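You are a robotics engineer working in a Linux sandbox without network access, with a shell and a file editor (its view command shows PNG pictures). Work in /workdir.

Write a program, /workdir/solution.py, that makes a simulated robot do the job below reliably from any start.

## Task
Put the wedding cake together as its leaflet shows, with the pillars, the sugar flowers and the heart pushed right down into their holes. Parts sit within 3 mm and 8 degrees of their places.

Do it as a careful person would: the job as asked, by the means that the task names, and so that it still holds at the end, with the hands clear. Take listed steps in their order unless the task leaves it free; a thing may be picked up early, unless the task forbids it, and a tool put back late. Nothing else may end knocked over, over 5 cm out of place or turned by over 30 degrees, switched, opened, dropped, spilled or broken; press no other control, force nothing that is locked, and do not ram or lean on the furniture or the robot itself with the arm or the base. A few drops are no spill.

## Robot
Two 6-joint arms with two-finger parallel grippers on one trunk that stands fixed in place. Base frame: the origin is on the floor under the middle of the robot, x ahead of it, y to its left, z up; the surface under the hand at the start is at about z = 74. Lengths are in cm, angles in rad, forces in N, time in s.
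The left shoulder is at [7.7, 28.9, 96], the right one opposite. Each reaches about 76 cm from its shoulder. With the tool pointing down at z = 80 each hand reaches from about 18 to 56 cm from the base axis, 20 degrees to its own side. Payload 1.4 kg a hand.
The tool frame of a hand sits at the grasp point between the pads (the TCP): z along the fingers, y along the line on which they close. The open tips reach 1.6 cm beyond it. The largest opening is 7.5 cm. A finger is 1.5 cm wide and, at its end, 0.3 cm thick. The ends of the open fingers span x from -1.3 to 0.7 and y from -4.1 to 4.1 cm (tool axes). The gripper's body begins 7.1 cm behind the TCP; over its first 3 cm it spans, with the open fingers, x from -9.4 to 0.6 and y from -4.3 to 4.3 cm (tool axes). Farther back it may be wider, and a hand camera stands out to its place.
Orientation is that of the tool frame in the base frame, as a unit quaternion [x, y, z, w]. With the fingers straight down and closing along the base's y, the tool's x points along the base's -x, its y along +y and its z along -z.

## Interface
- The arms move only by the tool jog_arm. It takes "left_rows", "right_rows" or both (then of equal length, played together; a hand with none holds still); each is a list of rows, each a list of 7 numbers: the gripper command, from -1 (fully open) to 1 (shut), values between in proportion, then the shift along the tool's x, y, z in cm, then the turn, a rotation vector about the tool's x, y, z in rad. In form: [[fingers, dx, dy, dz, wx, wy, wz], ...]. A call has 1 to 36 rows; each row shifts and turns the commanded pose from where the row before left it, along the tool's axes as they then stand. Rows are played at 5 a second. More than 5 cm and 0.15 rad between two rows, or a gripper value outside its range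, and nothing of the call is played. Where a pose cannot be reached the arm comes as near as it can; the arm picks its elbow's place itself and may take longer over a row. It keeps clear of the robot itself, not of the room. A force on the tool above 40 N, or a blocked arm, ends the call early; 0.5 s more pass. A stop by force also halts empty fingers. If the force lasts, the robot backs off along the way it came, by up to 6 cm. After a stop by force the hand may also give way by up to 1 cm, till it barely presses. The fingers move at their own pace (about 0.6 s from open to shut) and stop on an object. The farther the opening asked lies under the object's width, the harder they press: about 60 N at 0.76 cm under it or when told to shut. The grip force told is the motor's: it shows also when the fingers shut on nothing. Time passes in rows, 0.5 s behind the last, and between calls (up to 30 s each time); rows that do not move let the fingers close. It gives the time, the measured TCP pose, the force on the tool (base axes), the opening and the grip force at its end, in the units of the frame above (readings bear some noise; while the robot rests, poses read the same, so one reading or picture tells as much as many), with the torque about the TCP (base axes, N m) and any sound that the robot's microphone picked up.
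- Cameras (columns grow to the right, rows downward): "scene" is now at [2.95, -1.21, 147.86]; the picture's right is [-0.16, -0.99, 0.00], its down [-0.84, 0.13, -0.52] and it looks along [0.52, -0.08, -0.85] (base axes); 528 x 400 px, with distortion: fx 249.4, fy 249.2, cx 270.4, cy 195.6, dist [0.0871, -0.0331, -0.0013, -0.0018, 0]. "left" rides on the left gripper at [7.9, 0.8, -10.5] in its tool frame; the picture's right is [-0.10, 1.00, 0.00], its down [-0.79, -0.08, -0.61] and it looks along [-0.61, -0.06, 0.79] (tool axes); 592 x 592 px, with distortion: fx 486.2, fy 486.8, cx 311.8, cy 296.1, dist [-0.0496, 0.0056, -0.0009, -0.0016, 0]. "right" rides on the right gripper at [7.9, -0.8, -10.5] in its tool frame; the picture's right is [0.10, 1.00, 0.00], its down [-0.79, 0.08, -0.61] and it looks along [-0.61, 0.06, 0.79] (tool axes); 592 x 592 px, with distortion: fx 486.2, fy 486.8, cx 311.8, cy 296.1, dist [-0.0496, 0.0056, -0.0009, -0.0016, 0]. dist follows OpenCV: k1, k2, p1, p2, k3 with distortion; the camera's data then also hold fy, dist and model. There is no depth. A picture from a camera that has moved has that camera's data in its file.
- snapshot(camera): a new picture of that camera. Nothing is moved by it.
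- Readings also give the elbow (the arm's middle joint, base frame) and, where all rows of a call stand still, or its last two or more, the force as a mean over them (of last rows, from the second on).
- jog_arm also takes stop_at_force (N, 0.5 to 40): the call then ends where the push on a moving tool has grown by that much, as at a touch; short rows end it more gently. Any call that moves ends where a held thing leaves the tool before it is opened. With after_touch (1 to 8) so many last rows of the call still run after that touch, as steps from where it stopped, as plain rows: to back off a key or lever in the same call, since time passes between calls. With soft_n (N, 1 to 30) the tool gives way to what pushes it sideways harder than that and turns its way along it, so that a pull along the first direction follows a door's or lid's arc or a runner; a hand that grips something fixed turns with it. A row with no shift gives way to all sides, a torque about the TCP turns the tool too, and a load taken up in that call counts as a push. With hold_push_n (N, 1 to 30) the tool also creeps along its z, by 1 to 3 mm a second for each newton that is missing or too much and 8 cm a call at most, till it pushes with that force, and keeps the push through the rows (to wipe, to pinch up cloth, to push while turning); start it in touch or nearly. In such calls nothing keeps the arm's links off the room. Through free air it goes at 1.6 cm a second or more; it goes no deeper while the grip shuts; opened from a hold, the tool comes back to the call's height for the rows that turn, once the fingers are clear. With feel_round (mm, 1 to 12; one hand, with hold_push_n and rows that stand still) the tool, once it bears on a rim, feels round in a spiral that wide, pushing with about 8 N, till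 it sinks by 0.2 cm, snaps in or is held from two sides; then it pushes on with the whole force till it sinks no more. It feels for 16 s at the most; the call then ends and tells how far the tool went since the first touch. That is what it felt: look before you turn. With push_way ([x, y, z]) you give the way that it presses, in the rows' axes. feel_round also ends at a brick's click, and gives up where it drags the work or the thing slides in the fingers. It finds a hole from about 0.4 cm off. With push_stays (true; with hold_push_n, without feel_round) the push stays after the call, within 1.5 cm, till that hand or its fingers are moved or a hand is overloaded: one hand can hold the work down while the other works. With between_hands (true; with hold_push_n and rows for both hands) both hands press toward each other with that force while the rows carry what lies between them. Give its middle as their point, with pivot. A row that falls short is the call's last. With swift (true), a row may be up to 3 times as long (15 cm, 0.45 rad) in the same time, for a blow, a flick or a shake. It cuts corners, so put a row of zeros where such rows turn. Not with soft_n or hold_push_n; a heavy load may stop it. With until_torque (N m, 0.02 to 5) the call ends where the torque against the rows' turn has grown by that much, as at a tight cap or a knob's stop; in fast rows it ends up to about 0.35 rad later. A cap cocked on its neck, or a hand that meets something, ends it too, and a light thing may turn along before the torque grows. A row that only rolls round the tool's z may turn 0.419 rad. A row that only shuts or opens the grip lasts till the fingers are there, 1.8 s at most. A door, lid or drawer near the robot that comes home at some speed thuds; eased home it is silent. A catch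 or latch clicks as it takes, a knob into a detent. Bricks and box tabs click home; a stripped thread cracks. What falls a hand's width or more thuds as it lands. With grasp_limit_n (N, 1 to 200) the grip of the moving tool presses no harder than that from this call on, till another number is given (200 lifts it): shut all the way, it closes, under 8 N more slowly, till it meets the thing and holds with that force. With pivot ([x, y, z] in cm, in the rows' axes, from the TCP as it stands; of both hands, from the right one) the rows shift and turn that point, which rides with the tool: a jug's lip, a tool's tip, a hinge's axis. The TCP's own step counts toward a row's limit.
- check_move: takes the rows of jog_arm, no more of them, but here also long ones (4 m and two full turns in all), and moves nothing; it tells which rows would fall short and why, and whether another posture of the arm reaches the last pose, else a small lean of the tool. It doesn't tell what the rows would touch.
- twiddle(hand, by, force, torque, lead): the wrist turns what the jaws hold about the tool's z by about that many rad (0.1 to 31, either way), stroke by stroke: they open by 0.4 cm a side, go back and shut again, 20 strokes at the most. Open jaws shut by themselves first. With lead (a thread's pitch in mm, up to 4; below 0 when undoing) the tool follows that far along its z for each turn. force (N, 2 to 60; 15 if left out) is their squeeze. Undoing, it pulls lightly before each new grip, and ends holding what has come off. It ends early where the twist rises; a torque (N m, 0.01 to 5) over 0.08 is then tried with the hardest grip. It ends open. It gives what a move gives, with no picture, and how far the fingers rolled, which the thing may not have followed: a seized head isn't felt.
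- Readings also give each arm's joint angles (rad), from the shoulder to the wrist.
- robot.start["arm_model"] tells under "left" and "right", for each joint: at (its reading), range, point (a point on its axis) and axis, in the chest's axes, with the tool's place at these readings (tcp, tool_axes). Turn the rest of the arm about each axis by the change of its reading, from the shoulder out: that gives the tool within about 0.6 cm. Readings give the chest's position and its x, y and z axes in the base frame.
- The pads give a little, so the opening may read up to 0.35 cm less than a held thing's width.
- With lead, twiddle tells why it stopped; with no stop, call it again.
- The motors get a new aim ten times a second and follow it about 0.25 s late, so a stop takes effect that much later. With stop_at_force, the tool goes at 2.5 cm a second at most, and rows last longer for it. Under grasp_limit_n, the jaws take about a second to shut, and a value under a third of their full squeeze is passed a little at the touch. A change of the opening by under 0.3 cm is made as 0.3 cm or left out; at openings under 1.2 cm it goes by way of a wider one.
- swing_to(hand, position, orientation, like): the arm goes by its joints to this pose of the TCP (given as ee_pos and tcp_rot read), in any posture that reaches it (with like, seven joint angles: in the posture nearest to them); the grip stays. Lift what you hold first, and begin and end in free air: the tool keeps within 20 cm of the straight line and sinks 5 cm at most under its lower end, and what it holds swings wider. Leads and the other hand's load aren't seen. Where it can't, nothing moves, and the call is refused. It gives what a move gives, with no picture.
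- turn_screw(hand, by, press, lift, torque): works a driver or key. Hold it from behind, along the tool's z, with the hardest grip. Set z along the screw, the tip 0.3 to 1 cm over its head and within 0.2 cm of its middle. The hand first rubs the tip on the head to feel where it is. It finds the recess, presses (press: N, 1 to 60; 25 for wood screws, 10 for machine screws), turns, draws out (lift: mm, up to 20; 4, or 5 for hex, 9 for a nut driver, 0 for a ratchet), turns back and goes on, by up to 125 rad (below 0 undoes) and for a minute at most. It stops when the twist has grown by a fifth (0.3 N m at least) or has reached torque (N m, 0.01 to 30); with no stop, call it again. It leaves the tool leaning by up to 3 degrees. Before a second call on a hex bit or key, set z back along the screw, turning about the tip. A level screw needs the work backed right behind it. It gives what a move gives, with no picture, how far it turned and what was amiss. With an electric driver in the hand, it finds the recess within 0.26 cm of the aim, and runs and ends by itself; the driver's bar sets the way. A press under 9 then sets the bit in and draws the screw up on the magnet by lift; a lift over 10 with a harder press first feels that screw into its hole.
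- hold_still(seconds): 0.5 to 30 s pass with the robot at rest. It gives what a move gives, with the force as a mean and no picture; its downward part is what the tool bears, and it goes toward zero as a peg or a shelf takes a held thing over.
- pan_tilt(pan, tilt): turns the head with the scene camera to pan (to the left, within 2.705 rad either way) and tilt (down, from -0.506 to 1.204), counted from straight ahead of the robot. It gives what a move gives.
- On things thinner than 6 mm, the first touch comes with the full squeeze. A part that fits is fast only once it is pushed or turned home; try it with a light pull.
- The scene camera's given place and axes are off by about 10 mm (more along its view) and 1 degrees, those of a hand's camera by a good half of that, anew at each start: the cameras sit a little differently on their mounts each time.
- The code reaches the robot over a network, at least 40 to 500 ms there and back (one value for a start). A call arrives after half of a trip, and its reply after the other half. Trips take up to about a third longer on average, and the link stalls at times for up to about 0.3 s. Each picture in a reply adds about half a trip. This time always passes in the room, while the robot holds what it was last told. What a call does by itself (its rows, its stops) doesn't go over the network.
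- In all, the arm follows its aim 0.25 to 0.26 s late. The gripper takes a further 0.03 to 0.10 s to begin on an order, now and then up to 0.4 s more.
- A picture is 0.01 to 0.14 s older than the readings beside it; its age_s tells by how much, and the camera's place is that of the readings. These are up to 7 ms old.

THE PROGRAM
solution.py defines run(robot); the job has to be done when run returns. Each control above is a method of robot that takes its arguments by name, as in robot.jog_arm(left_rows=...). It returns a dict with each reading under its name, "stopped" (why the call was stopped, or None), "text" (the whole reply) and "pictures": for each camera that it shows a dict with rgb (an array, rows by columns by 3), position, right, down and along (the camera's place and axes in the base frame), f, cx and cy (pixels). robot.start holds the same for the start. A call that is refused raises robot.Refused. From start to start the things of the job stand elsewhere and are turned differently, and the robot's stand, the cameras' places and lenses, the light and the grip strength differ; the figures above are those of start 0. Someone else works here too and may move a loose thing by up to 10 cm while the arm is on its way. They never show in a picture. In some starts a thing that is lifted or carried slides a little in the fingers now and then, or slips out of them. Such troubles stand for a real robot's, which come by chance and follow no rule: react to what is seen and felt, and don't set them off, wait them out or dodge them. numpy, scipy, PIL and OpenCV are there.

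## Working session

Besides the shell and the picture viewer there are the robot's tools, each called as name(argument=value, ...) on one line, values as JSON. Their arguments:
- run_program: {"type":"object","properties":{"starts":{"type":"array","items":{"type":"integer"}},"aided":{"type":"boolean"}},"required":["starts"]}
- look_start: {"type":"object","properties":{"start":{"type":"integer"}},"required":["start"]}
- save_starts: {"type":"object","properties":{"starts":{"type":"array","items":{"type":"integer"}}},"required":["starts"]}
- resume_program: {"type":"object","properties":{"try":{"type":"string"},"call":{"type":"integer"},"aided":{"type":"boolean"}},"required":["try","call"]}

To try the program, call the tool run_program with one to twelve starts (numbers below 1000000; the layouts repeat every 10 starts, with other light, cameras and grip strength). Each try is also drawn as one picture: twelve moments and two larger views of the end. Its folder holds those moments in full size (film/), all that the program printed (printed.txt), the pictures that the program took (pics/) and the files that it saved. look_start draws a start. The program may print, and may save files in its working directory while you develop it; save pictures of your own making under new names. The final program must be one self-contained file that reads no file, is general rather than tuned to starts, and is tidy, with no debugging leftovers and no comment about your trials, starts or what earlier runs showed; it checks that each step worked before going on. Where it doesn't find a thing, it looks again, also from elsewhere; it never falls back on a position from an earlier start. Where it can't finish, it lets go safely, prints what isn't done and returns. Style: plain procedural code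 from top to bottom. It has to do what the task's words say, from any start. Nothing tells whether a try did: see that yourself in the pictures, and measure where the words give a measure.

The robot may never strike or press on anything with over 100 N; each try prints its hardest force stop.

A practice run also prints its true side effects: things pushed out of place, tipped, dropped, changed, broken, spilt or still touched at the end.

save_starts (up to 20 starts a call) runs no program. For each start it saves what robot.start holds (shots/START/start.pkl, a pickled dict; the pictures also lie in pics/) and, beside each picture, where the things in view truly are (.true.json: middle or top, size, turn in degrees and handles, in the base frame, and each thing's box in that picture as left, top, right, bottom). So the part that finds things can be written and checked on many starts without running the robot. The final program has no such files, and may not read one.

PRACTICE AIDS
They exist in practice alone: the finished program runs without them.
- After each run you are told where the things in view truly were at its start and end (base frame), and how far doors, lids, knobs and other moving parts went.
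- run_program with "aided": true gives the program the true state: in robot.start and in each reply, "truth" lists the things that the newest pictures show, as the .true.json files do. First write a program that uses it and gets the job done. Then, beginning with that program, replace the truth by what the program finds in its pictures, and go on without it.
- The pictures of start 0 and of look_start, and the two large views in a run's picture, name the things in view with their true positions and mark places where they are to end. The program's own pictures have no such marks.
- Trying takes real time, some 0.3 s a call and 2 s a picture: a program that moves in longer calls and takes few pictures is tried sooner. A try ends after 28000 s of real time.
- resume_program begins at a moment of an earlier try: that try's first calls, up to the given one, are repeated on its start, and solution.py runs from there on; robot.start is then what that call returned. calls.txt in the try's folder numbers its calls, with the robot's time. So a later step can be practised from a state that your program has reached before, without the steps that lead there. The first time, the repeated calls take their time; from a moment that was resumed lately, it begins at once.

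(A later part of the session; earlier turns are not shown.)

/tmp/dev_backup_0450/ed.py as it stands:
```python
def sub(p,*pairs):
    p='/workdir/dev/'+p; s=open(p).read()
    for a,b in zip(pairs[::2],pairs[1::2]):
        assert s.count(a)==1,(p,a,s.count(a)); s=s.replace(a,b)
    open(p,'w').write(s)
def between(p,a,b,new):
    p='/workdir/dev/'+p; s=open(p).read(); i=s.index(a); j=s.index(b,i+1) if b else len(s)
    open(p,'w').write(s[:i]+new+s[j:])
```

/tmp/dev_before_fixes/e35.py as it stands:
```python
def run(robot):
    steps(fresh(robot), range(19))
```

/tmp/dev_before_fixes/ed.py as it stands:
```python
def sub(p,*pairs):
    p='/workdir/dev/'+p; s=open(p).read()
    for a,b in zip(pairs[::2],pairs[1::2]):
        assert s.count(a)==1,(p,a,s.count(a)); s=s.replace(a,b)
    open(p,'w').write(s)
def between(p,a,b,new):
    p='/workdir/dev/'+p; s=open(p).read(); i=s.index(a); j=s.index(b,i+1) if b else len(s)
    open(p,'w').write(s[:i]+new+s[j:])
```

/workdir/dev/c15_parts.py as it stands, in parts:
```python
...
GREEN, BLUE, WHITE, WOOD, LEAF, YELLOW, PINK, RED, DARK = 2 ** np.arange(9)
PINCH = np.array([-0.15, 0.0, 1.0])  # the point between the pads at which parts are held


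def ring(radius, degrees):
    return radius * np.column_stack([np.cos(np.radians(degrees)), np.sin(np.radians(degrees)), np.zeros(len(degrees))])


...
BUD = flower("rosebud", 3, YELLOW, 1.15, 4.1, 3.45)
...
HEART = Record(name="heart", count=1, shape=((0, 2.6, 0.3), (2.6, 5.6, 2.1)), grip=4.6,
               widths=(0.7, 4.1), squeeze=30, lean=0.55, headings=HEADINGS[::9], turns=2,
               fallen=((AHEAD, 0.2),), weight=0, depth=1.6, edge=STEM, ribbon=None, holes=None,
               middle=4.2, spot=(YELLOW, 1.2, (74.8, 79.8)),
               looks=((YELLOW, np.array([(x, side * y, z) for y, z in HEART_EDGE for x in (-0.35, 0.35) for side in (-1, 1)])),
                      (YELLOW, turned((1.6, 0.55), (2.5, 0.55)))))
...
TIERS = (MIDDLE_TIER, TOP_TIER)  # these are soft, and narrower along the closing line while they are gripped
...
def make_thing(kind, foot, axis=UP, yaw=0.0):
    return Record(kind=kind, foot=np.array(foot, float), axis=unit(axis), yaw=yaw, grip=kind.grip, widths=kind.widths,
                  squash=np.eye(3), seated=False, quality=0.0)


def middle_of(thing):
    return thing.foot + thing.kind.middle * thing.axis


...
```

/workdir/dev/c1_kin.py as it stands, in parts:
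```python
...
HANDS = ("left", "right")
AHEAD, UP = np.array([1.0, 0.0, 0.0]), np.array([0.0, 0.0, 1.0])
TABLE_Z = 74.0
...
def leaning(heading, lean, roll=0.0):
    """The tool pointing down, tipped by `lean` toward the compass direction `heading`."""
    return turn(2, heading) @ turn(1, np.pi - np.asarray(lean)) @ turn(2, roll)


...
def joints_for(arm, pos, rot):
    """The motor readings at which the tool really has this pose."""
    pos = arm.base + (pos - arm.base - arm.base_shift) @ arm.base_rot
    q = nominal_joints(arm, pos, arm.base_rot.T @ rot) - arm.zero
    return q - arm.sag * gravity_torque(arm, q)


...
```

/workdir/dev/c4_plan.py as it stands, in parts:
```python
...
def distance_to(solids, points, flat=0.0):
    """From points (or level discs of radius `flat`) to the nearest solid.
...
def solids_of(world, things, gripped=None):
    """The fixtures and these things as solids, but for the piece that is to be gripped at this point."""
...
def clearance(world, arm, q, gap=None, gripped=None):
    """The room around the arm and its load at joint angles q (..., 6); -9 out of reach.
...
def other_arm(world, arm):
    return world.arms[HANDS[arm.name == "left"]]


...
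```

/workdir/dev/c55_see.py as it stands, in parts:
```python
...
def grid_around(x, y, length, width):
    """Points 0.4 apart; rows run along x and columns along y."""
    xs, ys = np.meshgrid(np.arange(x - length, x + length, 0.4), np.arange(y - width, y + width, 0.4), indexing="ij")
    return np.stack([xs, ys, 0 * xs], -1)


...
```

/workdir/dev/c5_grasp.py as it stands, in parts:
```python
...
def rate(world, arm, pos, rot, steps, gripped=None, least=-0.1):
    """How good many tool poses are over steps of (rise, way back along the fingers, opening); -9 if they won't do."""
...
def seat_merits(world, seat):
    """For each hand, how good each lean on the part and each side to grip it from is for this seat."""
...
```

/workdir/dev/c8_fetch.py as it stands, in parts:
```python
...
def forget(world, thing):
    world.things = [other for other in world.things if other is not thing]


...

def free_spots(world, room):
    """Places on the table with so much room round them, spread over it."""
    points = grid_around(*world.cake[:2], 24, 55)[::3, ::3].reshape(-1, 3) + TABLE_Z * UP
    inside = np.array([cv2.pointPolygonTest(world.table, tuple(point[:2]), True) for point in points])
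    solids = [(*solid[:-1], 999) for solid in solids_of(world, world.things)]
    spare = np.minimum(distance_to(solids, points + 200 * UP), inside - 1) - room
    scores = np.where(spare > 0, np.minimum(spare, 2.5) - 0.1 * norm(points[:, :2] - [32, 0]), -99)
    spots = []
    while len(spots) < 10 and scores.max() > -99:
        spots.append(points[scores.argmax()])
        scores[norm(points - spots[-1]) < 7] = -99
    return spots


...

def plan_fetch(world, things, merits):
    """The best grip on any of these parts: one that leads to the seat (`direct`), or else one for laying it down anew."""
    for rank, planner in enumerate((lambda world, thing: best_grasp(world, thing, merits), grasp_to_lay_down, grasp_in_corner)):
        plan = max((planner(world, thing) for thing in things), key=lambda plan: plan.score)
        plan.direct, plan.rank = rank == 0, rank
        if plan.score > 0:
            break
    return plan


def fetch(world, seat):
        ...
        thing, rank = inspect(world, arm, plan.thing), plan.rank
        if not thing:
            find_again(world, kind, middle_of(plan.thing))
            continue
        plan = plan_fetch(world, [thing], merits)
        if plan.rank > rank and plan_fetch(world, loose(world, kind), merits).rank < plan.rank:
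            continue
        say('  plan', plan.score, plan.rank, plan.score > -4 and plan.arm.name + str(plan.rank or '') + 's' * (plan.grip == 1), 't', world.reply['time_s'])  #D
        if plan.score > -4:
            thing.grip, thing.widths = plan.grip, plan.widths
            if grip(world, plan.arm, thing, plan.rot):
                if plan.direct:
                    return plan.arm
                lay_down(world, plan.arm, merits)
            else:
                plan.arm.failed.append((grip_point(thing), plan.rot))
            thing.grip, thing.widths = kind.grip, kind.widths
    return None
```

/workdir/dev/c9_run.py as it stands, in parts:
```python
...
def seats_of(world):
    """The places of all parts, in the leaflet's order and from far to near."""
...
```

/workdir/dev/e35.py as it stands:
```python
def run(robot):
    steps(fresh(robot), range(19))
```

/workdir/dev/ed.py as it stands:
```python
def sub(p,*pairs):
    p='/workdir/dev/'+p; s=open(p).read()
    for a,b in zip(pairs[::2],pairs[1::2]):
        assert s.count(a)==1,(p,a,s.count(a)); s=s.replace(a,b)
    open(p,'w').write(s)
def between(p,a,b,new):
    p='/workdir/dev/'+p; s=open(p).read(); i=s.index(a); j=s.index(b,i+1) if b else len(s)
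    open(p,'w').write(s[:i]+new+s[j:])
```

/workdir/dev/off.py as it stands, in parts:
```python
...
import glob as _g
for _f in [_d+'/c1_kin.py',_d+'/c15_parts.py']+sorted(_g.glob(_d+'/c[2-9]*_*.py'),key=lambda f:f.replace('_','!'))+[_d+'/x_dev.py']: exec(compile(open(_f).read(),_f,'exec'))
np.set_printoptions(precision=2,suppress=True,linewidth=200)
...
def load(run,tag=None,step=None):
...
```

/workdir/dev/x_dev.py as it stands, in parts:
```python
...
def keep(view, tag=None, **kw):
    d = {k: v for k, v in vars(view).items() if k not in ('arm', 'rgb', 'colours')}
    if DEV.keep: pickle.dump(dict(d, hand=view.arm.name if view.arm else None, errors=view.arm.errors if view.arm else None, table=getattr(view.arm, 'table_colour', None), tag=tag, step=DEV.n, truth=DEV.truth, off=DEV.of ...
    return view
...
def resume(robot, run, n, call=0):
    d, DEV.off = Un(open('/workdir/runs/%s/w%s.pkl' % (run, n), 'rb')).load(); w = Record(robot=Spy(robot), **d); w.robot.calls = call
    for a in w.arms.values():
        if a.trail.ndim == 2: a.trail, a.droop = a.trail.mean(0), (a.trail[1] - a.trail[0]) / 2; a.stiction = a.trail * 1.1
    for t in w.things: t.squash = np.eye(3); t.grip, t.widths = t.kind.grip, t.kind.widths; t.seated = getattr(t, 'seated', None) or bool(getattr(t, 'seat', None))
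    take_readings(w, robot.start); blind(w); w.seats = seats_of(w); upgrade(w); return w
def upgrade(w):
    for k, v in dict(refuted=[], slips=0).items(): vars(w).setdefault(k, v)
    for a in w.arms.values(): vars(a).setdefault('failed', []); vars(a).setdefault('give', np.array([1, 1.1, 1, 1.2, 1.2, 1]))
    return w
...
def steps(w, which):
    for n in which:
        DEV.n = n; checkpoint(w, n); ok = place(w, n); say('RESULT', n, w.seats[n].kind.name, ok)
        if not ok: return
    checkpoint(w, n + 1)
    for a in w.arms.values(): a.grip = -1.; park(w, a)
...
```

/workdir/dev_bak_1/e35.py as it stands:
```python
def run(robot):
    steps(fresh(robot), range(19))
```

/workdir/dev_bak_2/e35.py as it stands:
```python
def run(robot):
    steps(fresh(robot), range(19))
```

View /workdir/v/a.png

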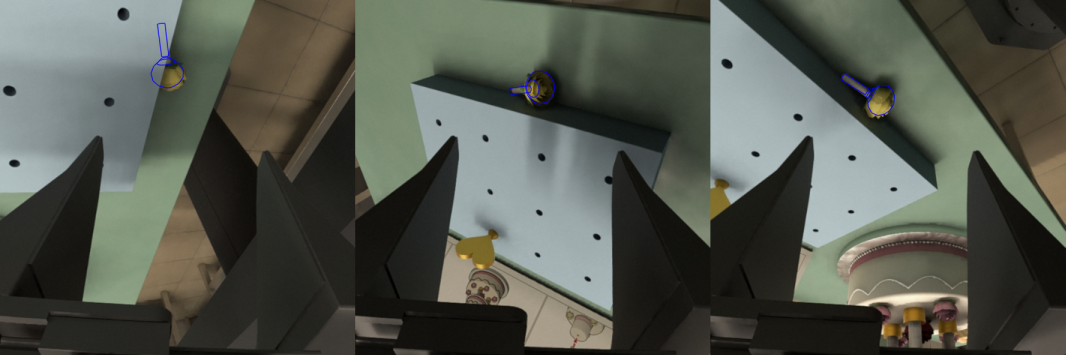

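```bash
cd /workdir; cp -r dev dev_bak_3; python3 - <<'E'
exec(open('/workdir/dev/ed.py').read())
sub('c8_fetch.py','''def free_spots(world, room):
    """Places on the table with so much room round them, spread over it."""
    points = grid_around(*world.cake[:2], 24, 55)[::3, ::3].reshape(-1, 3) + TABLE_Z * UP
    inside = np.array([cv2.pointPolygonTest(world.table, tuple(point[:2]), True) for point in points])
    solids = [(*solid[:-1], 999) for solid in solids_of(world, world.things)]
    spare = np.minimum(distance_to(solids, points + 200 * UP), inside - 1) - room
''','''def room_on_table(world, points):
    """How far these places are from all that stands on the table, and from its edge."""
    inside = np.array([cv2.pointPolygonTest(world.table, tuple(point[:2]), True) for point in points])
    solids = [(*solid[:-1], 999) for solid in solids_of(world, world.things)]
    return np.minimum(distance_to(solids, points + 200 * UP), inside - 1)


def free_spots(world, room):
    """Places on the table with so much room round them, spread over it."""
    points = grid_around(*world.cake[:2], 24, 55)[::3, ::3].reshape(-1, 3) + TABLE_Z * UP
    spare = room_on_table(world, points) - room
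''')
sub('c8_fetch.py','''def plan_fetch(''','''def rake_out(world, thing):
    """Free a small part that is hemmed in: the shut fingertips slip behind it from the side and push it toward free table."""
    middle, radius, random = middle_of(thing), thing.kind.spot[1], world.random.uniform
    rest = Record(**dict(vars(world), things=[other for other in world.things if other is not thing]))
    ways = ring(1, np.arange(0, 360, 5))
    way = ways[room_on_table(rest, middle + 1.5 * ways).argmax()]
    rots = leaning(random(-np.pi, np.pi, 3000), random(-0.4, 1.2, 3000), random(-0.5, 0.5, 3000))
    depths, sides = random(0.2, 1.3, (3000, 1)) * radius, np.sign(random(-1, 1, (3000, 1))) * np.cross(UP, way)
    behind = middle - 0.4 * UP - depths * way - rots @ TIPS
    paths = np.array([behind + (radius + 1.3) * sides + 4 * UP, behind + (radius + 1.3) * sides, behind,
                      behind + (depths + 0.6) * way, behind + depths * way + 4 * UP])
    scores = {arm.name: np.min([rate(rest, arm, path, rots, ((0, 0, 0.05),), least=-0.4) for path in paths], 0)
              + 3 * depths[:, 0] / radius - np.abs(rots[:, :, 0] @ way) - sides @ thing.axis * -0.5 for arm in world.arms.values()}
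    arm = world.arms[max(HANDS, key=lambda hand: scores[hand].max())]
    arm.grip = 1.0
    park(world, other_arm(world, arm))
    best = travel_to_best(world, arm, joints_for(arm, paths[0], rots), np.where(scores[arm.name] > -1, scores[arm.name], -9))
    say('  rake', arm.name, way, best is not None and (scores[arm.name][best], depths[best], sides[best], rots[best]))  #D
    if best is not None:
        for pos in paths[1:, best]:
            slide(world, arm, pos, rots[best], 0.12, touching=True)
            say('   at', arm.pos - pos, arm.force); keep(look(world, arm), 'rake')  #D
        thing.foot = thing.foot + (radius + 0.6) * way


def plan_fetch(''')
sub('c15_parts.py','''PINCH = np.array([-0.15, 0.0, 1.0])  # the point between the pads at which parts are held
''','''PINCH = np.array([-0.15, 0.0, 1.0])  # the point between the pads at which parts are held
TIPS = np.array([-0.3, 0.0, 1.6])  # the end of the shut fingers
''')
E
sed -i 's/ - sides @ thing.axis \* -0.5 for arm/ + 0.5 * sides @ thing.axis for arm/' dev/c8_fetch.py
grep -n "def leaning" -A8 dev/c1_kin.py
dev/o <<'E'
import time
w=Record(**Un(open('runs/066_start82/w17.pkl','rb')).load()[0]); upgrade(w)
w.things=[t for t in w.things if t.seated or t.kind is HEART]
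print(w.table.reshape(-1,2))
merits=seat_merits(w,seats_of(w)[17])
for s in (0,.5,1,1.5,2,3):
    t=make_thing(BUD,[29.4-s,-34.3,74.55],np.array([-.3,.93,.2]))
    w.things.append(t); p=plan_fetch(w,[t],merits); print(s,p.score,p.rank); forget(w,t)
t=make_thing(BUD,[29.4,-34.3,74.55],np.array([-.3,.93,.2])); w.things.append(t)
park=lambda *a:True
travel_to_best=lambda w,a,q,s: s.argmax()
slide=lambda w,a,p,r,*x,**k: print(p+r@TIPS, clearance(Record(**dict(vars(w),things=[])),a,joints_for(a,p,r),.05))
look=lambda *a:None; keep=lambda *a:None
t0=time.time(); rake_out(w,t); print(time.time()-t0)
E
```

```text
68:def leaning(heading, lean, roll=0.0):
69-    """The tool pointing down, tipped by `lean` toward the compass direction `heading`."""
70-    return turn(2, heading) @ turn(1, np.pi - np.asarray(lean)) @ turn(2, roll)
71-
72-
73-def chain(arm, q):
74-    """Nominal tool pose, joint points and joint axes for joint angles q (..., 6)."""
75-    r1 = turn(2, q[..., 0])
76-    r2 = r1 @ turn(1, q[..., 1])
[[ 69.48  48.11]
 [ 64.68  53.31]
 [ 64.28  53.71]
 [ 63.88  54.11]
 [ 62.68  54.51]
 [ 43.48  54.91]
 [ 37.88  54.91]
 [ 30.28  54.51]
 [ 24.68  53.71]
 [ 24.28  53.31]
 [ 23.88  45.31]
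 [ 23.88 -47.89]
 [ 24.28 -59.49]
 [ 24.68 -61.49]
 [ 27.48 -63.89]
 [ 32.68 -64.29]
 [ 47.88 -64.29]
 [ 56.68 -63.89]
 [ 69.48 -12.69]]
0 -7.020027959772348 2
0.5 0.8681519615554343 2
1 1.584606372773547 0
1.5 1.7801399054806337 0
2 1.6501738016695757 0
3 1.5837018743674758 0
  rake left [-.77 .64 .00] (2.83 [1.28] [-.64 -.77 .00] [.12 .95 .28 .76 .10 -.64 -.64 .29 -.71])
[ 27.84 -34.02  74.79] 0.22241975308254497
   at [3.80 25.89 27.86] [-.70 .80 -1.20]
[ 29.42 -32.14  74.79] -0.23100164704729415
   at [2.23 24.02 27.86] [-.70 .80 -1.20]
[ 27.98 -30.93  74.79] 0.22106693566182117
   at [3.67 22.81 27.86] [-.70 .80 -1.20]
[ 28.44 -31.32  78.79] 0.8715201128091332
   at [3.21 23.19 23.86] [-.70 .80 -1.20]
0.7039229869842529
```

```bash
cd /workdir; python3 - <<'E'
exec(open('/workdir/dev/ed.py').read())
sub('c8_fetch.py','middle + 1.5 * ways','middle + 0.4 * ways',
'behind + (depths + 0.6) * way, behind + depths * way + 4 * UP])','behind + depths * way, behind + (depths - 0.3) * way + 4 * UP])',
'(radius + 0.6) * way','(radius + 0.3) * way',
'''        if plan.score > -4:
            thing.grip''','''        if plan.score < -1 and kind not in TIERS:
            rake_out(world, thing)
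        elif plan.score > -4:
            thing.grip''')
E
cat > dev/e60.py <<'E'
def run(robot):
    w = resume(robot, '066_start82', 17, 1047)
    steps(w, [17, 18])
E
./mk dev/e60.py
```

```text
(no output)
```

resume_program(try="066_start82", call=1047)

```text
start 82: the program ran to its end; ended at 2373 s after 115 calls; force stops 0; side effects: none; picture: runs/070_start82/film.png
truly, at the start (base frame, cm): bottom cake tier middle [45.5, -5.0, 78.1], turned -90.0 degrees; middle cake tier middle [54.3, 17.5, 78.7], turned -75.0 degrees; top cake tier middle [39.0, 44.4, 76.6], turned -39.0 degrees; cake pillar middle [44.7, 33.6, 80.7], turned -94.0 degrees; pillar collar middle [28.5, 3.5, 74.8], turned -63.0 degrees; cake pillar middle [50.7, 33.1, 80.7], turned -94.0 degrees; pillar collar middle [27.7, -13.3, 74.8], turned -153.0 degrees; cake pillar middle [56.7, 32.7, 80.7], turned -94.0 degrees; pillar collar middle [37.6, 23.7, 74.8], turned -106.0 degrees; sugar rose middle [28.5, -42.4, 76.2], turned -42.0 degrees; sugar rose middle [51.3, -49.3, 76.2], turned 26.0 degrees; sugar rose middle [29.4, -50.6, 76.1], turned -25.0 degrees; sugar rose middle [26.7, -19.2, 76.2], turned -113.0 degrees; sugar rose middle [43.6, -55.1, 75.3], turned -152.0 degrees; sugar rose middle [43.8, -49.7, 76.2], turned 21.0 degrees; sugar rosebud middle [27.0, -37.7, 76.0], turned 91.0 degrees
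truly, at the end (base frame, cm): bottom cake tier middle [45.5, -5.0, 78.1], turned -90.0 degrees; middle cake tier middle [45.5, -5.0, 91.5], turned -89.0 degrees; top cake tier middle [45.6, -5.0, 95.9], turned -115.0 degrees; pillar collar middle [43.3, -9.0, 83.0], turned -94.0 degrees; pillar collar middle [43.2, -1.0, 83.0], turned -135.0 degrees; sugar rose middle [45.6, 3.1, 82.0], turned -89.0 degrees; sugar rose middle [38.5, -1.0, 82.0], turned -98.0 degrees; sugar rose middle [38.6, -9.1, 82.0], turned -140.0 degrees; sugar rose middle [45.6, -13.1, 82.0], turned 116.0 degrees; sugar rosebud middle [47.8, -1.0, 92.9], turned 162.0 degrees; sugar rosebud middle [47.9, -9.0, 92.9], turned -36.0 degrees; sugar rosebud middle [41.0, -5.1, 92.9], turned -157.0 degrees; heart topper middle [45.7, -5.0, 99.7], turned -90.0 degrees; flower holder middle [39.1, -32.5, 75.6], turned -90.0 degrees; pillar holder middle [50.7, 33.0, 75.7], turned -95.0 degrees; leaflet middle [63.1, -39.5, 87.3], turned -90.0 degrees
```

```bash
cd /workdir; W=190 dev/st 070_start82 17 'sight|aim|sink|watch' 30
```

```text
=== CHECKPOINT 17 call 1047 t 2106.60 cpu 1.22
FETCH rosebud [40.38 -4.69 93.40] left:[-9.30 -9.10 1.40 1.20 1.00 .90 .80 .70] right:[-9.30 1.10 1.40 1.30 1.10 .90 .90 .80]
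  back off right -9.00 [2.61 2.88 3.33 3.90 4.57 5.12]
  inspect right (rosebud [29.41 -34.40 74.45] [-.24 .94 .23] 0.00 0.54) was [27.80 -31.43 77.18] 
  plan -7.06 2 False t 2129.30
  rake left [-1.00 .00 .00] (2.74 [.62] [.00 1.00 -.00] [.02 .93 .36 .69 .25 -.68 -.72 .27 -.64])
   at [-.05 -.04 .21] [-1.60 3.30 .60]
   at [.03 -.09 .25] [-.50 3.20 -.10]
   at [.26 -.07 .17] [-.90 2.60 -.40]
   at [-.07 -.07 -.14] [.80 -2.60 -.50]
  inspect right (rosebud [29.21 -34.57 74.46] [-.60 .77 .22] 0.00 0.65) was [27.21 -31.37 75.18] 
  plan 2.34 2 right2 t 2179.90
  last look [.02 .13 -.02] 0.79 1.00
  last look [-.02 .04 -.01] 0.79 1.00
  at grip [-.11 -.02 -.08] [.30 -1.20 .10]
  lifted gap 2.26 33.50 lean 0.70 pinch [-.05 .00 .99] 
  lay down (rosebud [27.57 17.77 74.23] [.91 -.21 .36] -0.22 0.00) score 3.90 tilt 62.75 n 59 [-.01 -.07 .17]
  inspect left (rosebud [27.93 17.50 75.08] [.94 -.34 .02] 0.00 0.72) was [30.48 17.11 75.39] 
  plan 2.62 0 left t 2242.80
  last look [-.05 -.05 -.01] 0.79 1.00
  last look [.09 -.05 .03] 0.77 1.00
  at grip [.03 .06 .05] [-1.70 1.20 -.30]
  lifted gap 2.26 33.90 lean 1.40 pinch [-.16 -.00 1.09] 
  over (1.47 -29.95) t 2265.20
  probe [-.08 -.06 -1.28] [.10 1.00 .20] 
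  push [.12 -.09 .02] [-1.10 1.00 1.00] 2.26 
  TRY 0 [.12 -.09 -2.38] IN 2.26 t 2288.40
  quality 0.55 1.00
  SITS [-.09 -.02 .02] 
RESULT 17 rosebud True
```

```bash
cd /workdir; ./mk dev/e35.py
```

```text
(no output)
```

run_program(starts=[90,91,92,104,95])

```text
start 90: the program ran to its end; ended at 3100 s after 1441 calls; force stops 0; side effects: none; picture: runs/071_start90/film.png
truly, at the start (base frame, cm): bottom cake tier middle [53.3, -3.4, 78.1], turned -90.0 degrees; middle cake tier middle [59.9, 18.2, 78.7], turned -178.0 degrees; top cake tier middle [45.4, 23.3, 76.6], turned -170.0 degrees; cake pillar middle [42.8, 34.1, 80.7], turned -94.0 degrees; pillar collar middle [38.7, 12.3, 74.8], turned 71.0 degrees; cake pillar middle [48.8, 33.7, 80.7], turned -94.0 degrees; pillar collar middle [37.6, 23.2, 74.8], turned 8.0 degrees; cake pillar middle [54.8, 33.3, 80.7], turned -94.0 degrees; pillar collar middle [32.5, 21.8, 74.8], turned -141.0 degrees; sugar rose middle [46.5, -48.7, 76.1], turned 143.0 degrees; sugar rose middle [57.9, -33.7, 76.1], turned 170.0 degrees; sugar rose middle [38.6, -54.9, 76.2], turned -23.0 degrees; sugar rose middle [35.1, 2.2, 76.2], turned -28.0 degrees; sugar rose middle [55.8, -38.5, 75.0], turned -112.0 degrees; sugar rose middle [47.3, -56.7, 76.2], turned -161.0 degrees; sugar rosebud middle [33.5, -33.8, 76.0], turned 93.0 degrees
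truly, at the end (base frame, cm): bottom cake tier middle [53.3, -3.4, 78.1], turned -90.0 degrees; middle cake tier middle [53.5, -3.4, 91.5], turned 150.0 degrees; top cake tier middle [53.5, -3.4, 95.9], turned 172.0 degrees; pillar collar middle [51.0, 0.6, 83.0], turned 71.0 degrees; cake pillar middle [51.1, 0.6, 81.4], turned -132.0 degrees; pillar collar middle [51.0, -7.4, 83.0], turned -25.0 degrees; sugar rose middle [53.4, 4.7, 82.0], turned -83.0 degrees; sugar rose middle [46.3, -7.5, 82.0], turned 8.0 degrees; sugar rose middle [46.4, 0.7, 82.0], turned 120.0 degrees; sugar rose middle [53.3, -11.5, 82.0], turned 145.0 degrees; sugar rosebud middle [48.9, -3.3, 92.9], turned 64.0 degrees; sugar rosebud middle [55.8, -7.3, 92.9], turned 173.0 degrees; sugar rosebud middle [55.7, 0.6, 92.9], turned 6.0 degrees; heart topper middle [53.6, -3.3, 99.7], turned -90.0 degrees; flower holder middle [44.0, -32.5, 75.6], turned -90.0 degrees; pillar holder middle [48.8, 33.7, 75.7], turned -94.0 degrees
solution.py:1765: RuntimeWarning: invalid value encountered in arccos
  say('  lay down', dev_thing(things[best]), 'score', scores[best], 'tilt', np.degrees(np.arccos((rots[best] @ load.frame)[2, 2])), 'n', len(options), arm.pos - pos[best])  #D

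start 91: the program ran to its end; ended at 2616 s after 1067 calls; force stops 0; side effects: none; picture: runs/071_start91/film.png
truly, at the start (base frame, cm): bottom cake tier middle [45.5, 5.0, 78.1], turned -90.0 degrees; middle cake tier middle [47.9, 28.4, 78.7], turned -82.0 degrees; top cake tier middle [41.3, 53.0, 76.6], turned 126.0 degrees; cake pillar middle [39.5, 41.5, 80.7], turned -90.0 degrees; pillar collar middle [26.9, 19.5, 74.8], turned -71.0 degrees; cake pillar middle [45.5, 41.5, 80.7], turned -90.0 degrees; pillar collar middle [28.1, 29.5, 74.8], turned -43.0 degrees; cake pillar middle [51.5, 41.5, 80.7], turned -90.0 degrees; pillar collar middle [50.3, 52.8, 74.8], turned 134.0 degrees; sugar rose middle [28.6, 6.7, 76.2], turned -82.0 degrees; sugar rose middle [32.1, -9.5, 75.0], turned 161.0 degrees; sugar rose middle [31.2, -41.6, 76.2], turned 49.0 degrees; sugar rose middle [51.6, -28.2, 76.0], turned -44.0 degrees; sugar rose middle [34.6, -37.6, 76.2], turned 50.0 degrees; sugar rose middle [49.6, -25.5, 76.1], turned 111.0 degrees; sugar rosebud middle [27.8, -14.9, 76.1], turned 177.0 degrees
truly, at the end (base frame, cm): bottom cake tier middle [45.6, 5.0, 78.1], turned -90.0 degrees; middle cake tier middle [45.7, 5.0, 91.5], turned 150.0 degrees; top cake tier middle [45.7, 4.9, 95.9], turned 60.0 degrees; pillar collar middle [43.3, 8.9, 83.0], turned -49.0 degrees; cake pillar middle [43.4, 9.0, 81.4], turned -146.0 degrees; pillar collar middle [43.3, 1.0, 83.0], turned -84.0 degrees; sugar rose middle [45.7, 13.0, 82.0], turned -153.0 degrees; sugar rose middle [38.6, 0.9, 82.0], turned -173.0 degrees; sugar rose middle [45.5, -3.2, 82.0], turned 140.0 degrees; sugar rose middle [38.6, 9.1, 82.0], turned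 -82.0 degrees; sugar rosebud middle [48.0, 8.9, 92.9], turned 148.0 degrees; sugar rosebud middle [48.0, 1.0, 92.9], turned 34.0 degrees; sugar rosebud middle [41.1, 4.9, 92.9], turned 49.0 degrees; heart topper middle [45.8, 4.9, 99.7], turned -90.0 degrees; pillar holder middle [45.6, 41.4, 75.7], turned -91.0 degrees; flower holder middle [39.0, -22.5, 75.6], turned -90.0 degrees

start 92: the program ran to its end; ended at 2438 s after 1046 calls; force stops 0; side effects: none; picture: runs/071_start92/film.png
truly, at the start (base frame, cm): bottom cake tier middle [45.5, -5.0, 78.1], turned -90.0 degrees; middle cake tier middle [54.3, 17.5, 78.7], turned -75.0 degrees; top cake tier middle [39.0, 44.4, 76.6], turned -39.0 degrees; cake pillar middle [44.7, 33.6, 80.7], turned -94.0 degrees; pillar collar middle [28.5, 3.5, 74.8], turned -63.0 degrees; cake pillar middle [50.7, 33.1, 80.7], turned -94.0 degrees; pillar collar middle [27.7, -13.3, 74.8], turned -153.0 degrees; cake pillar middle [56.7, 32.7, 80.7], turned -94.0 degrees; pillar collar middle [37.6, 23.7, 74.8], turned -106.0 degrees; sugar rose middle [28.5, -42.4, 76.2], turned -42.0 degrees; sugar rose middle [51.3, -49.3, 76.2], turned 26.0 degrees; sugar rose middle [29.4, -50.6, 76.1], turned -25.0 degrees; sugar rose middle [26.7, -19.2, 76.2], turned -113.0 degrees; sugar rose middle [43.6, -55.1, 75.3], turned -152.0 degrees; sugar rose middle [43.8, -49.7, 76.2], turned 21.0 degrees; sugar rosebud middle [27.0, -37.7, 76.0], turned 91.0 degrees
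truly, at the end (base frame, cm): bottom cake tier middle [45.6, -5.0, 78.1], turned -90.0 degrees; middle cake tier middle [45.6, -5.0, 91.5], turned 151.0 degrees; top cake tier middle [45.7, -4.9, 95.9], turned -104.0 degrees; cake pillar middle [43.3, -1.0, 81.4], turned -146.0 degrees; pillar collar middle [43.3, -1.0, 83.0], turned -150.0 degrees; sugar rose middle [45.6, 3.1, 82.0], turned -50.0 degrees; sugar rose middle [38.6, -9.1, 82.0], turned 57.0 degrees; sugar rose middle [38.5, -1.0, 82.0], turned -130.0 degrees; sugar rose middle [45.5, -13.1, 82.0], turned 146.0 degrees; sugar rosebud middle [48.0, -8.9, 92.9], turned -89.0 degrees; sugar rosebud middle [41.0, -5.0, 92.9], turned -176.0 degrees; sugar rosebud middle [47.8, -0.9, 92.9], turned -107.0 degrees; heart topper middle [45.7, -4.9, 99.7], turned -90.0 degrees; flower holder middle [39.0, -32.5, 75.6], turned -90.0 degrees; pillar holder middle [50.7, 33.1, 75.7], turned -94.0 degrees; leaflet middle [63.1, -39.5, 87.3], turned -90.0 degrees

start 104: the program ran to its end; ended at 2471 s after 1372 calls; force stops 0; side effects: none; picture: runs/071_start104/film.png
truly, at the start (base frame, cm): bottom cake tier middle [57.5, 0.8, 78.1], turned -92.0 degrees; middle cake tier middle [58.5, 23.3, 78.7], turned 86.0 degrees; top cake tier middle [39.7, 8.3, 76.6], turned 87.0 degrees; pillar collar middle [43.5, 27.7, 74.8], turned 80.0 degrees; pillar collar middle [43.4, 17.0, 74.8], turned -31.0 degrees; pillar collar middle [40.6, 46.2, 74.8], turned -97.0 degrees; sugar rose middle [38.5, -9.4, 76.2], turned -4.0 degrees; sugar rose middle [41.3, -44.7, 76.1], turned 131.0 degrees; sugar rose middle [59.5, -37.9, 76.2], turned 172.0 degrees; sugar rose middle [61.8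, -32.2, 76.3], turned 133.0 degrees; sugar rose middle [49.7, -47.4, 76.2], turned 116.0 degrees; sugar rose middle [36.4, -24.5, 75.3], turned 99.0 degrees; sugar rosebud middle [37.7, -30.8, 76.0], turned 24.0 degrees; sugar rosebud middle [37.0, -15.1, 76.0], turned 82.0 degrees; sugar rosebud middle [37.8, -26.5, 75.1], turned 94.0 degrees; large sugar rose middle [37.6, -41.2, 75.8], turned 2.0 degrees
truly, at the end (base frame, cm): bottom cake tier middle [57.5, 0.8, 78.1], turned -92.0 degrees; middle cake tier middle [57.6, 0.7, 91.5], turned 28.0 degrees; top cake tier middle [57.7, 0.8, 95.9], turned 75.0 degrees; pillar collar middle [55.4, 4.9, 83.0], turned 53.0 degrees; cake pillar middle [55.4, 4.8, 81.4], turned -126.0 degrees; pillar collar middle [55.1, -3.1, 83.0], turned -54.0 degrees; sugar rose middle [64.7, 4.6, 82.0], turned -5.0 degrees; sugar rose middle [50.7, 5.1, 82.0], turned 98.0 degrees; sugar rose middle [57.9, 8.9, 82.0], turned -141.0 degrees; sugar rose middle [50.4, -3.0, 82.0], turned -28.0 degrees; sugar rose middle [57.2, -7.3, 82.0], turned -62.0 degrees; sugar rosebud middle [60.1, 4.6, 92.9], turned -115.0 degrees; sugar rosebud middle [59.8, -3.3, 92.9], turned -144.0 degrees; sugar rosebud middle [53.0, 0.9, 92.9], turned -15.0 degrees; heart topper middle [57.7, 0.8, 99.7], turned -92.0 degrees; flower holder middle [49.2, -27.5, 75.6], turned -89.0 degrees

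start 95: the program ran to its end; ended at 2850 s after 1160 calls; force stops 0; side effects: none; picture: runs/071_start95/film.png
truly, at the start (base frame, cm): bottom cake tier middle [40.5, -5.0, 78.1], turned -90.0 degrees; middle cake tier middle [58.8, 17.4, 78.7], turned -6.0 degrees; top cake tier middle [30.5, 12.9, 76.6], turned 71.0 degrees; cake pillar middle [27.2, 23.9, 80.7], turned -90.0 degrees; pillar collar middle [22.7, 8.2, 74.8], turned -106.0 degrees; cake pillar middle [33.2, 23.9, 80.7], turned -90.0 degrees; pillar collar middle [30.2, 44.8, 74.8], turned 12.0 degrees; cake pillar middle [39.2, 23.8, 80.7], turned -90.0 degrees; pillar collar middle [46.1, 39.4, 74.8], turned -31.0 degrees; sugar rose middle [23.5, -22.2, 76.2], turned 71.0 degrees; sugar rose middle [21.0, -45.2, 76.2], turned 115.0 degrees; sugar rose middle [25.1, -36.7, 77.0], turned 132.0 degrees; sugar rose middle [39.1, -57.3, 75.3], turned 33.0 degrees; sugar rose middle [34.0, -35.1, 77.0], turned 150.0 degrees; sugar rose middle [44.7, -37.7, 76.2], turned -124.0 degrees; sugar rosebud middle [31.9, -13.7, 75.4], turned 132.0 degrees
truly, at the end (base frame, cm): bottom cake tier middle [40.6, -5.0, 78.1], turned -90.0 degrees; middle cake tier middle [40.6, -5.0, 91.5], turned -90.0 degrees; top cake tier middle [40.7, -4.9, 95.9], turned 45.0 degrees; pillar collar middle [38.3, -1.0, 83.0], turned -61.0 degrees; sugar rose middle [40.6, -13.1, 82.0], turned -3.0 degrees; sugar rose middle [33.5, -1.0, 82.0], turned 32.0 degrees; sugar rose middle [33.6, -9.1, 82.0], turned 148.0 degrees; sugar rose middle [40.6, 3.1, 82.0], turned -152.0 degrees; sugar rosebud middle [36.0, -5.0, 92.9], turned -78.0 degrees; sugar rosebud middle [43.0, -9.0,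 92.9], turned 158.0 degrees; sugar rosebud middle [42.9, -1.0, 92.9], turned -70.0 degrees; heart topper middle [40.7, -4.9, 99.7], turned -88.0 degrees; flower holder middle [34.0, -32.5, 75.6], turned -90.0 degrees; pillar holder middle [33.3, 23.9, 75.7], turned -91.0 degrees; leaflet middle [58.0, -40.0, 87.3], turned -90.0 degrees
```

```bash
cd /workdir; dev/sm 071
```

```text
071_start104  0:iig+ 4:igPLFig--+ 8:ig-+ 10:iigLig+ 11:igLig+ 12:igLig+ 15:igLig+ 16:igLig+ 17:igLig+ 18:igLiFiFigLig+ 19: | last 19 call 1370 t 2461.70 cpu 158.81
071_start90  0:igLig+ 8:igLig+ 9:iigLig+ 10:igLig+ 11:igLig+ 12:igigigLig+ 13:ig-------PLFig+ 15:igLig+ 16:igLig+ 19: | last 19 call 1439 t 3088.40 cpu 223.73
071_start91  0:igLig+ 6:iiFig+ 9:igLig+ 10:igLig+ 11:igLig+ 12:igLig+ 19: | last 19 call 1065 t 2602.90 cpu 140.23
071_start92  4:iig+ 5:iFig+ 10:iigLig+ 11:igLig+ 12:igLig+ 19: | last 19 call 1044 t 2426.80 cpu 126.10
071_start95  0:igLig+ 11:igLig+ 12:igLigLig+ 16:iig+ 17:iigiFigigiigLig+ 19: | last 19 call 1158 t 2838.30 cpu 180.07
```

```bash
cd /workdir; W=175 dev/st 071_start90 13 'last look|swag|turn' 75
```

```text
=== CHECKPOINT 13 call 850 t 1800.90 cpu 110.50
FETCH middle tier [53.15 -3.21 87.70] left:[-11.60 -11.50 -11.30 1.80 2.00 1.80 1.70 1.50] right:[-11.60 -11.10 .90 2.10 2.00 1.80 1.70 1.60]
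  inspect left (middle tier [59.76 18.51 73.96] [.00 .00 1.00] 0.00 0.87) was [59.59 18.60 77.98] 
  yaw 32.57
  plan 8.59 0 left t 1825.20
  at grip [-.05 -.00 -.13] [.60 .70 .20]
  pinch 1.05/4.4 1.02/3.4 1.02/3.7 1.02/3.8 1.02/3.9
  pinch 1.05/3.3 1.02/4.9 1.02/3.7 1.02/3.5 1.02/4.2
  pinch 1.05/6.5 1.02/5.0 1.02/4.9 0.99/10.1 0.95/8.9
  lifted gap 0.95 8.30 lean 1.05 pinch [-.20 -.00 .99] 
  over (2.01 -90.18) t 1884.50
  watch ([.08 .98 -.21] 25.29 2.58) t 1895.20
    sight r [-.05 .02 .07] 0.41 moved [-.19 -.00 -.16] tip [-.38 -.06 1.90] axis [-.26 .01 .96]
  watch ([.84 .49 -.23] 27.03 2.28) t 1900.40
    sight r [-.02 .06 .01] -0.55 moved [-.06 .12 .13] tip [-.40 -.06 1.89] axis [-.26 .01 .96]
  watch ([.98 -.13 -.12] 27.95 1.99) t 1905.20
    sight r [.05 .22 .05] 0.40 moved [.06 .35 -.16] tip [-.37 .29 1.77] axis [-.25 -.01 .97]
   aim 0 miss [-.03 .35 .00] twist [-.01 -.02 -.05] doubt 0.06 
    sight r [.05 .22 .05] 0.21 moved [.01 .05 -.06] tip [-.66 .16 1.27] axis [-.25 .00 .97]
  watch ([.47 .84 -.26] 28.18 1.45) t 1915.30
    sight r [.07 -.03 .03] -0.55 moved [.05 -.01 .12] tip [-.65 .15 1.32] axis [-.25 .00 .97]
  watch ([-.06 .97 -.23] 25.65 0.81) t 1920.00
    sight r [-.00 .04 .11] 0.40 moved [.13 .02 .05] tip [-.48 .12 1.38] axis [-.27 .02 .96]
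   aim 1 miss [-.11 .17 .00] twist [.01 .00 -.03] doubt 0.05 
    sight r [-.00 .04 .11] 0.40 moved [.07 .01 .03] tip [-.64 -.00 1.02] axis [-.26 .02 .97]
  watch ([.96 -.06 -.26] 28.23 0.71) t 1932.30
    sight r None -0.55 moved [-.05 -.06 -.29] tip [-.58 -.03 1.15] axis [-.26 .02 .97]
  watch ([.83 .53 -.17] 27.20 0.23) t 1938.40
    sight r [-.03 .13 .13] -0.55 moved [-.03 .06 .12] tip [-.52 -.03 1.22] axis [-.26 .02 .96]
   aim 2 miss [-.13 .01 -.04] twist [-.03 .00 .12] doubt 0.14 
    sight r [-.03 .13 .13] -0.41 moved [-.03 .04 .03] tip [-.33 -.03 1.44] axis [-.26 .02 .96]
   aim 3 miss [.04 .02 .00] twist [.00 .00 .00] doubt 0.23 
   sink 0.00 0.76 -0.51 [-.80 -.30 -4.00]
   sink 0.40 0.72 -0.15 [-3.20 .30 -3.40]
   sink 0.80 0.54 0.44 [-1.50 .30 -3.40]
   sunk [.66 -.62 -.11] [-.02 .04 -.01] [-1.50 .30 -3.40] 0.95 
    sight r [-.03 .13 .13] -0.24 moved [-.39 .61 -.12] tip [.19 -.62 .35] axis [-.27 .04 .96]
   check 0.11 [.68 -.63 .00] [-.02 .04 -.01]
  TRY 0 [.19 -.62 .35] out 0.95 t 1950.20
  watch ([.24 .63 -.74] 32.51 0.14) t 1958.90
    sight r None -0.55 moved [.07 .98 1.06] tip [-.08 -.12 2.33] axis [-.27 .02 .96]
  watch ([.91 -.38 -.17] 33.43 0.07) t 1968.70
    sight r [.13 .21 .13] 0.32 moved [.29 .67 -.03] tip [.20 .54 2.36] axis [-.25 -.08 .97]
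  watch ([.42 .88 -.22] 25.39 -0.51) t 1976.40
    sight r [.14 -.04 .11] -0.09 moved [-.44 .20 .14] tip [.21 .54 2.37] axis [-.25 -.08 .97]
   aim 0 miss [.56 .60 .52] twist [-.06 -.01 -.15] doubt 0.51 
    sight r [.14 -.04 .11] -0.39 moved [-.34 .15 .09] tip [-.45 -.01 1.65] axis [-.26 .01 .97]
  watch ([.73 .22 -.65] 30.25 -0.57) t 1988.80
    sight r None -0.55 moved [-.72 -.21 -1.07] tip [-.43 -.01 1.71] axis [-.26 .01 .97]
  watch ([-.14 .89 -.43] 29.60 -0.94) t 1995.90
    sight r [-.01 -.01 .01] -0.31 moved [-.20 .07 .34] tip [-.41 -.03 1.75] axis [-.26 .01 .97]
   aim 1 miss [-.07 .03 .00] twist [.06 -.01 -.22] doubt 0.55 
    sight r [-.01 -.01 .01] -0.25 moved [-.21 .09 .40] tip [-.71 -.10 1.69] axis [-.26 .01 .97]
  watch ([-.14 .99 -.01] 27.45 -1.19) t 2004.30
    sight r None 0.41 moved [-.35 -.05 -.12] tip [-1.00 -.01 1.68] axis [-.27 .02 .96]
  watch ([.88 .47 -.00] 29.70 -1.18) t 2010.60
    sight r None 0.19 moved [-.11 .19 .02] tip [-1.03 .12 1.73] axis [-.28 .01 .96]
   aim 2 miss [-.69 .18 .00] twist [-.05 .01 .16] doubt 0.22 
    sight r None 0.41 moved [-.07 .14 -.02] tip [-.29 -.01 1.72] axis [-.26 .02 .97]
   aim 3 miss [.05 .04 .00] twist [.02 -.01 -.07] doubt 0.30 
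    sight r None 0.41 moved [.03 -.05 -.02] tip [-.42 .00 1.54] axis [-.25 .02 .97]
   aim 4 miss [-.06 .05 .00] twist [.00 -.01 -.02] doubt 0.34 
  TRY 1 [-.42 .00 1.54] out 0.95 t 2017.80
  watch ([-.08 .57 -.81] 31.12 -1.05) t 2029.40
    sight r None -0.55 moved [.05 .13 .10] tip [-.19 .01 2.14] axis [-.26 .01 .96]
  watch ([.54 -.11 -.83] 39.71 -1.01) t 2038.10
    sight r None -0.55 moved [-.14 .38 -.15] tip [-.20 .02 2.22] axis [-.26 .01 .96]
  watch ([.89 -.44 -.13] 25.84 -1.06) t 2044.70
    sight r [.14 .22 .09] 0.33 moved [-.14 -.27 -.04] tip [-.37 -.24 2.21] axis [-.26 .01 .97]
   aim 0 miss [-.05 -.04 .35] twist [-.04 -.01 .08] doubt 0.50 
    sight r [.14 .22 .09] -0.55 moved [-.06 -.11 -.05] tip [-.23 -.32 2.00] axis [-.27 .03 .96]
  watch ([.59 .49 -.64] 32.16 -2.13) t 2057.00
    sight r None -0.55 moved [.35 .15 .53] tip [-.32 -.25 1.90] axis [-.26 .02 .96]
  watch ([.97 .24 -.02] 26.26 -2.27) t 2062.20
    sight r None 0.41 moved [.01 -.12 .13] tip [-.23 -.32 1.96] axis [-.27 .02 .96]
```

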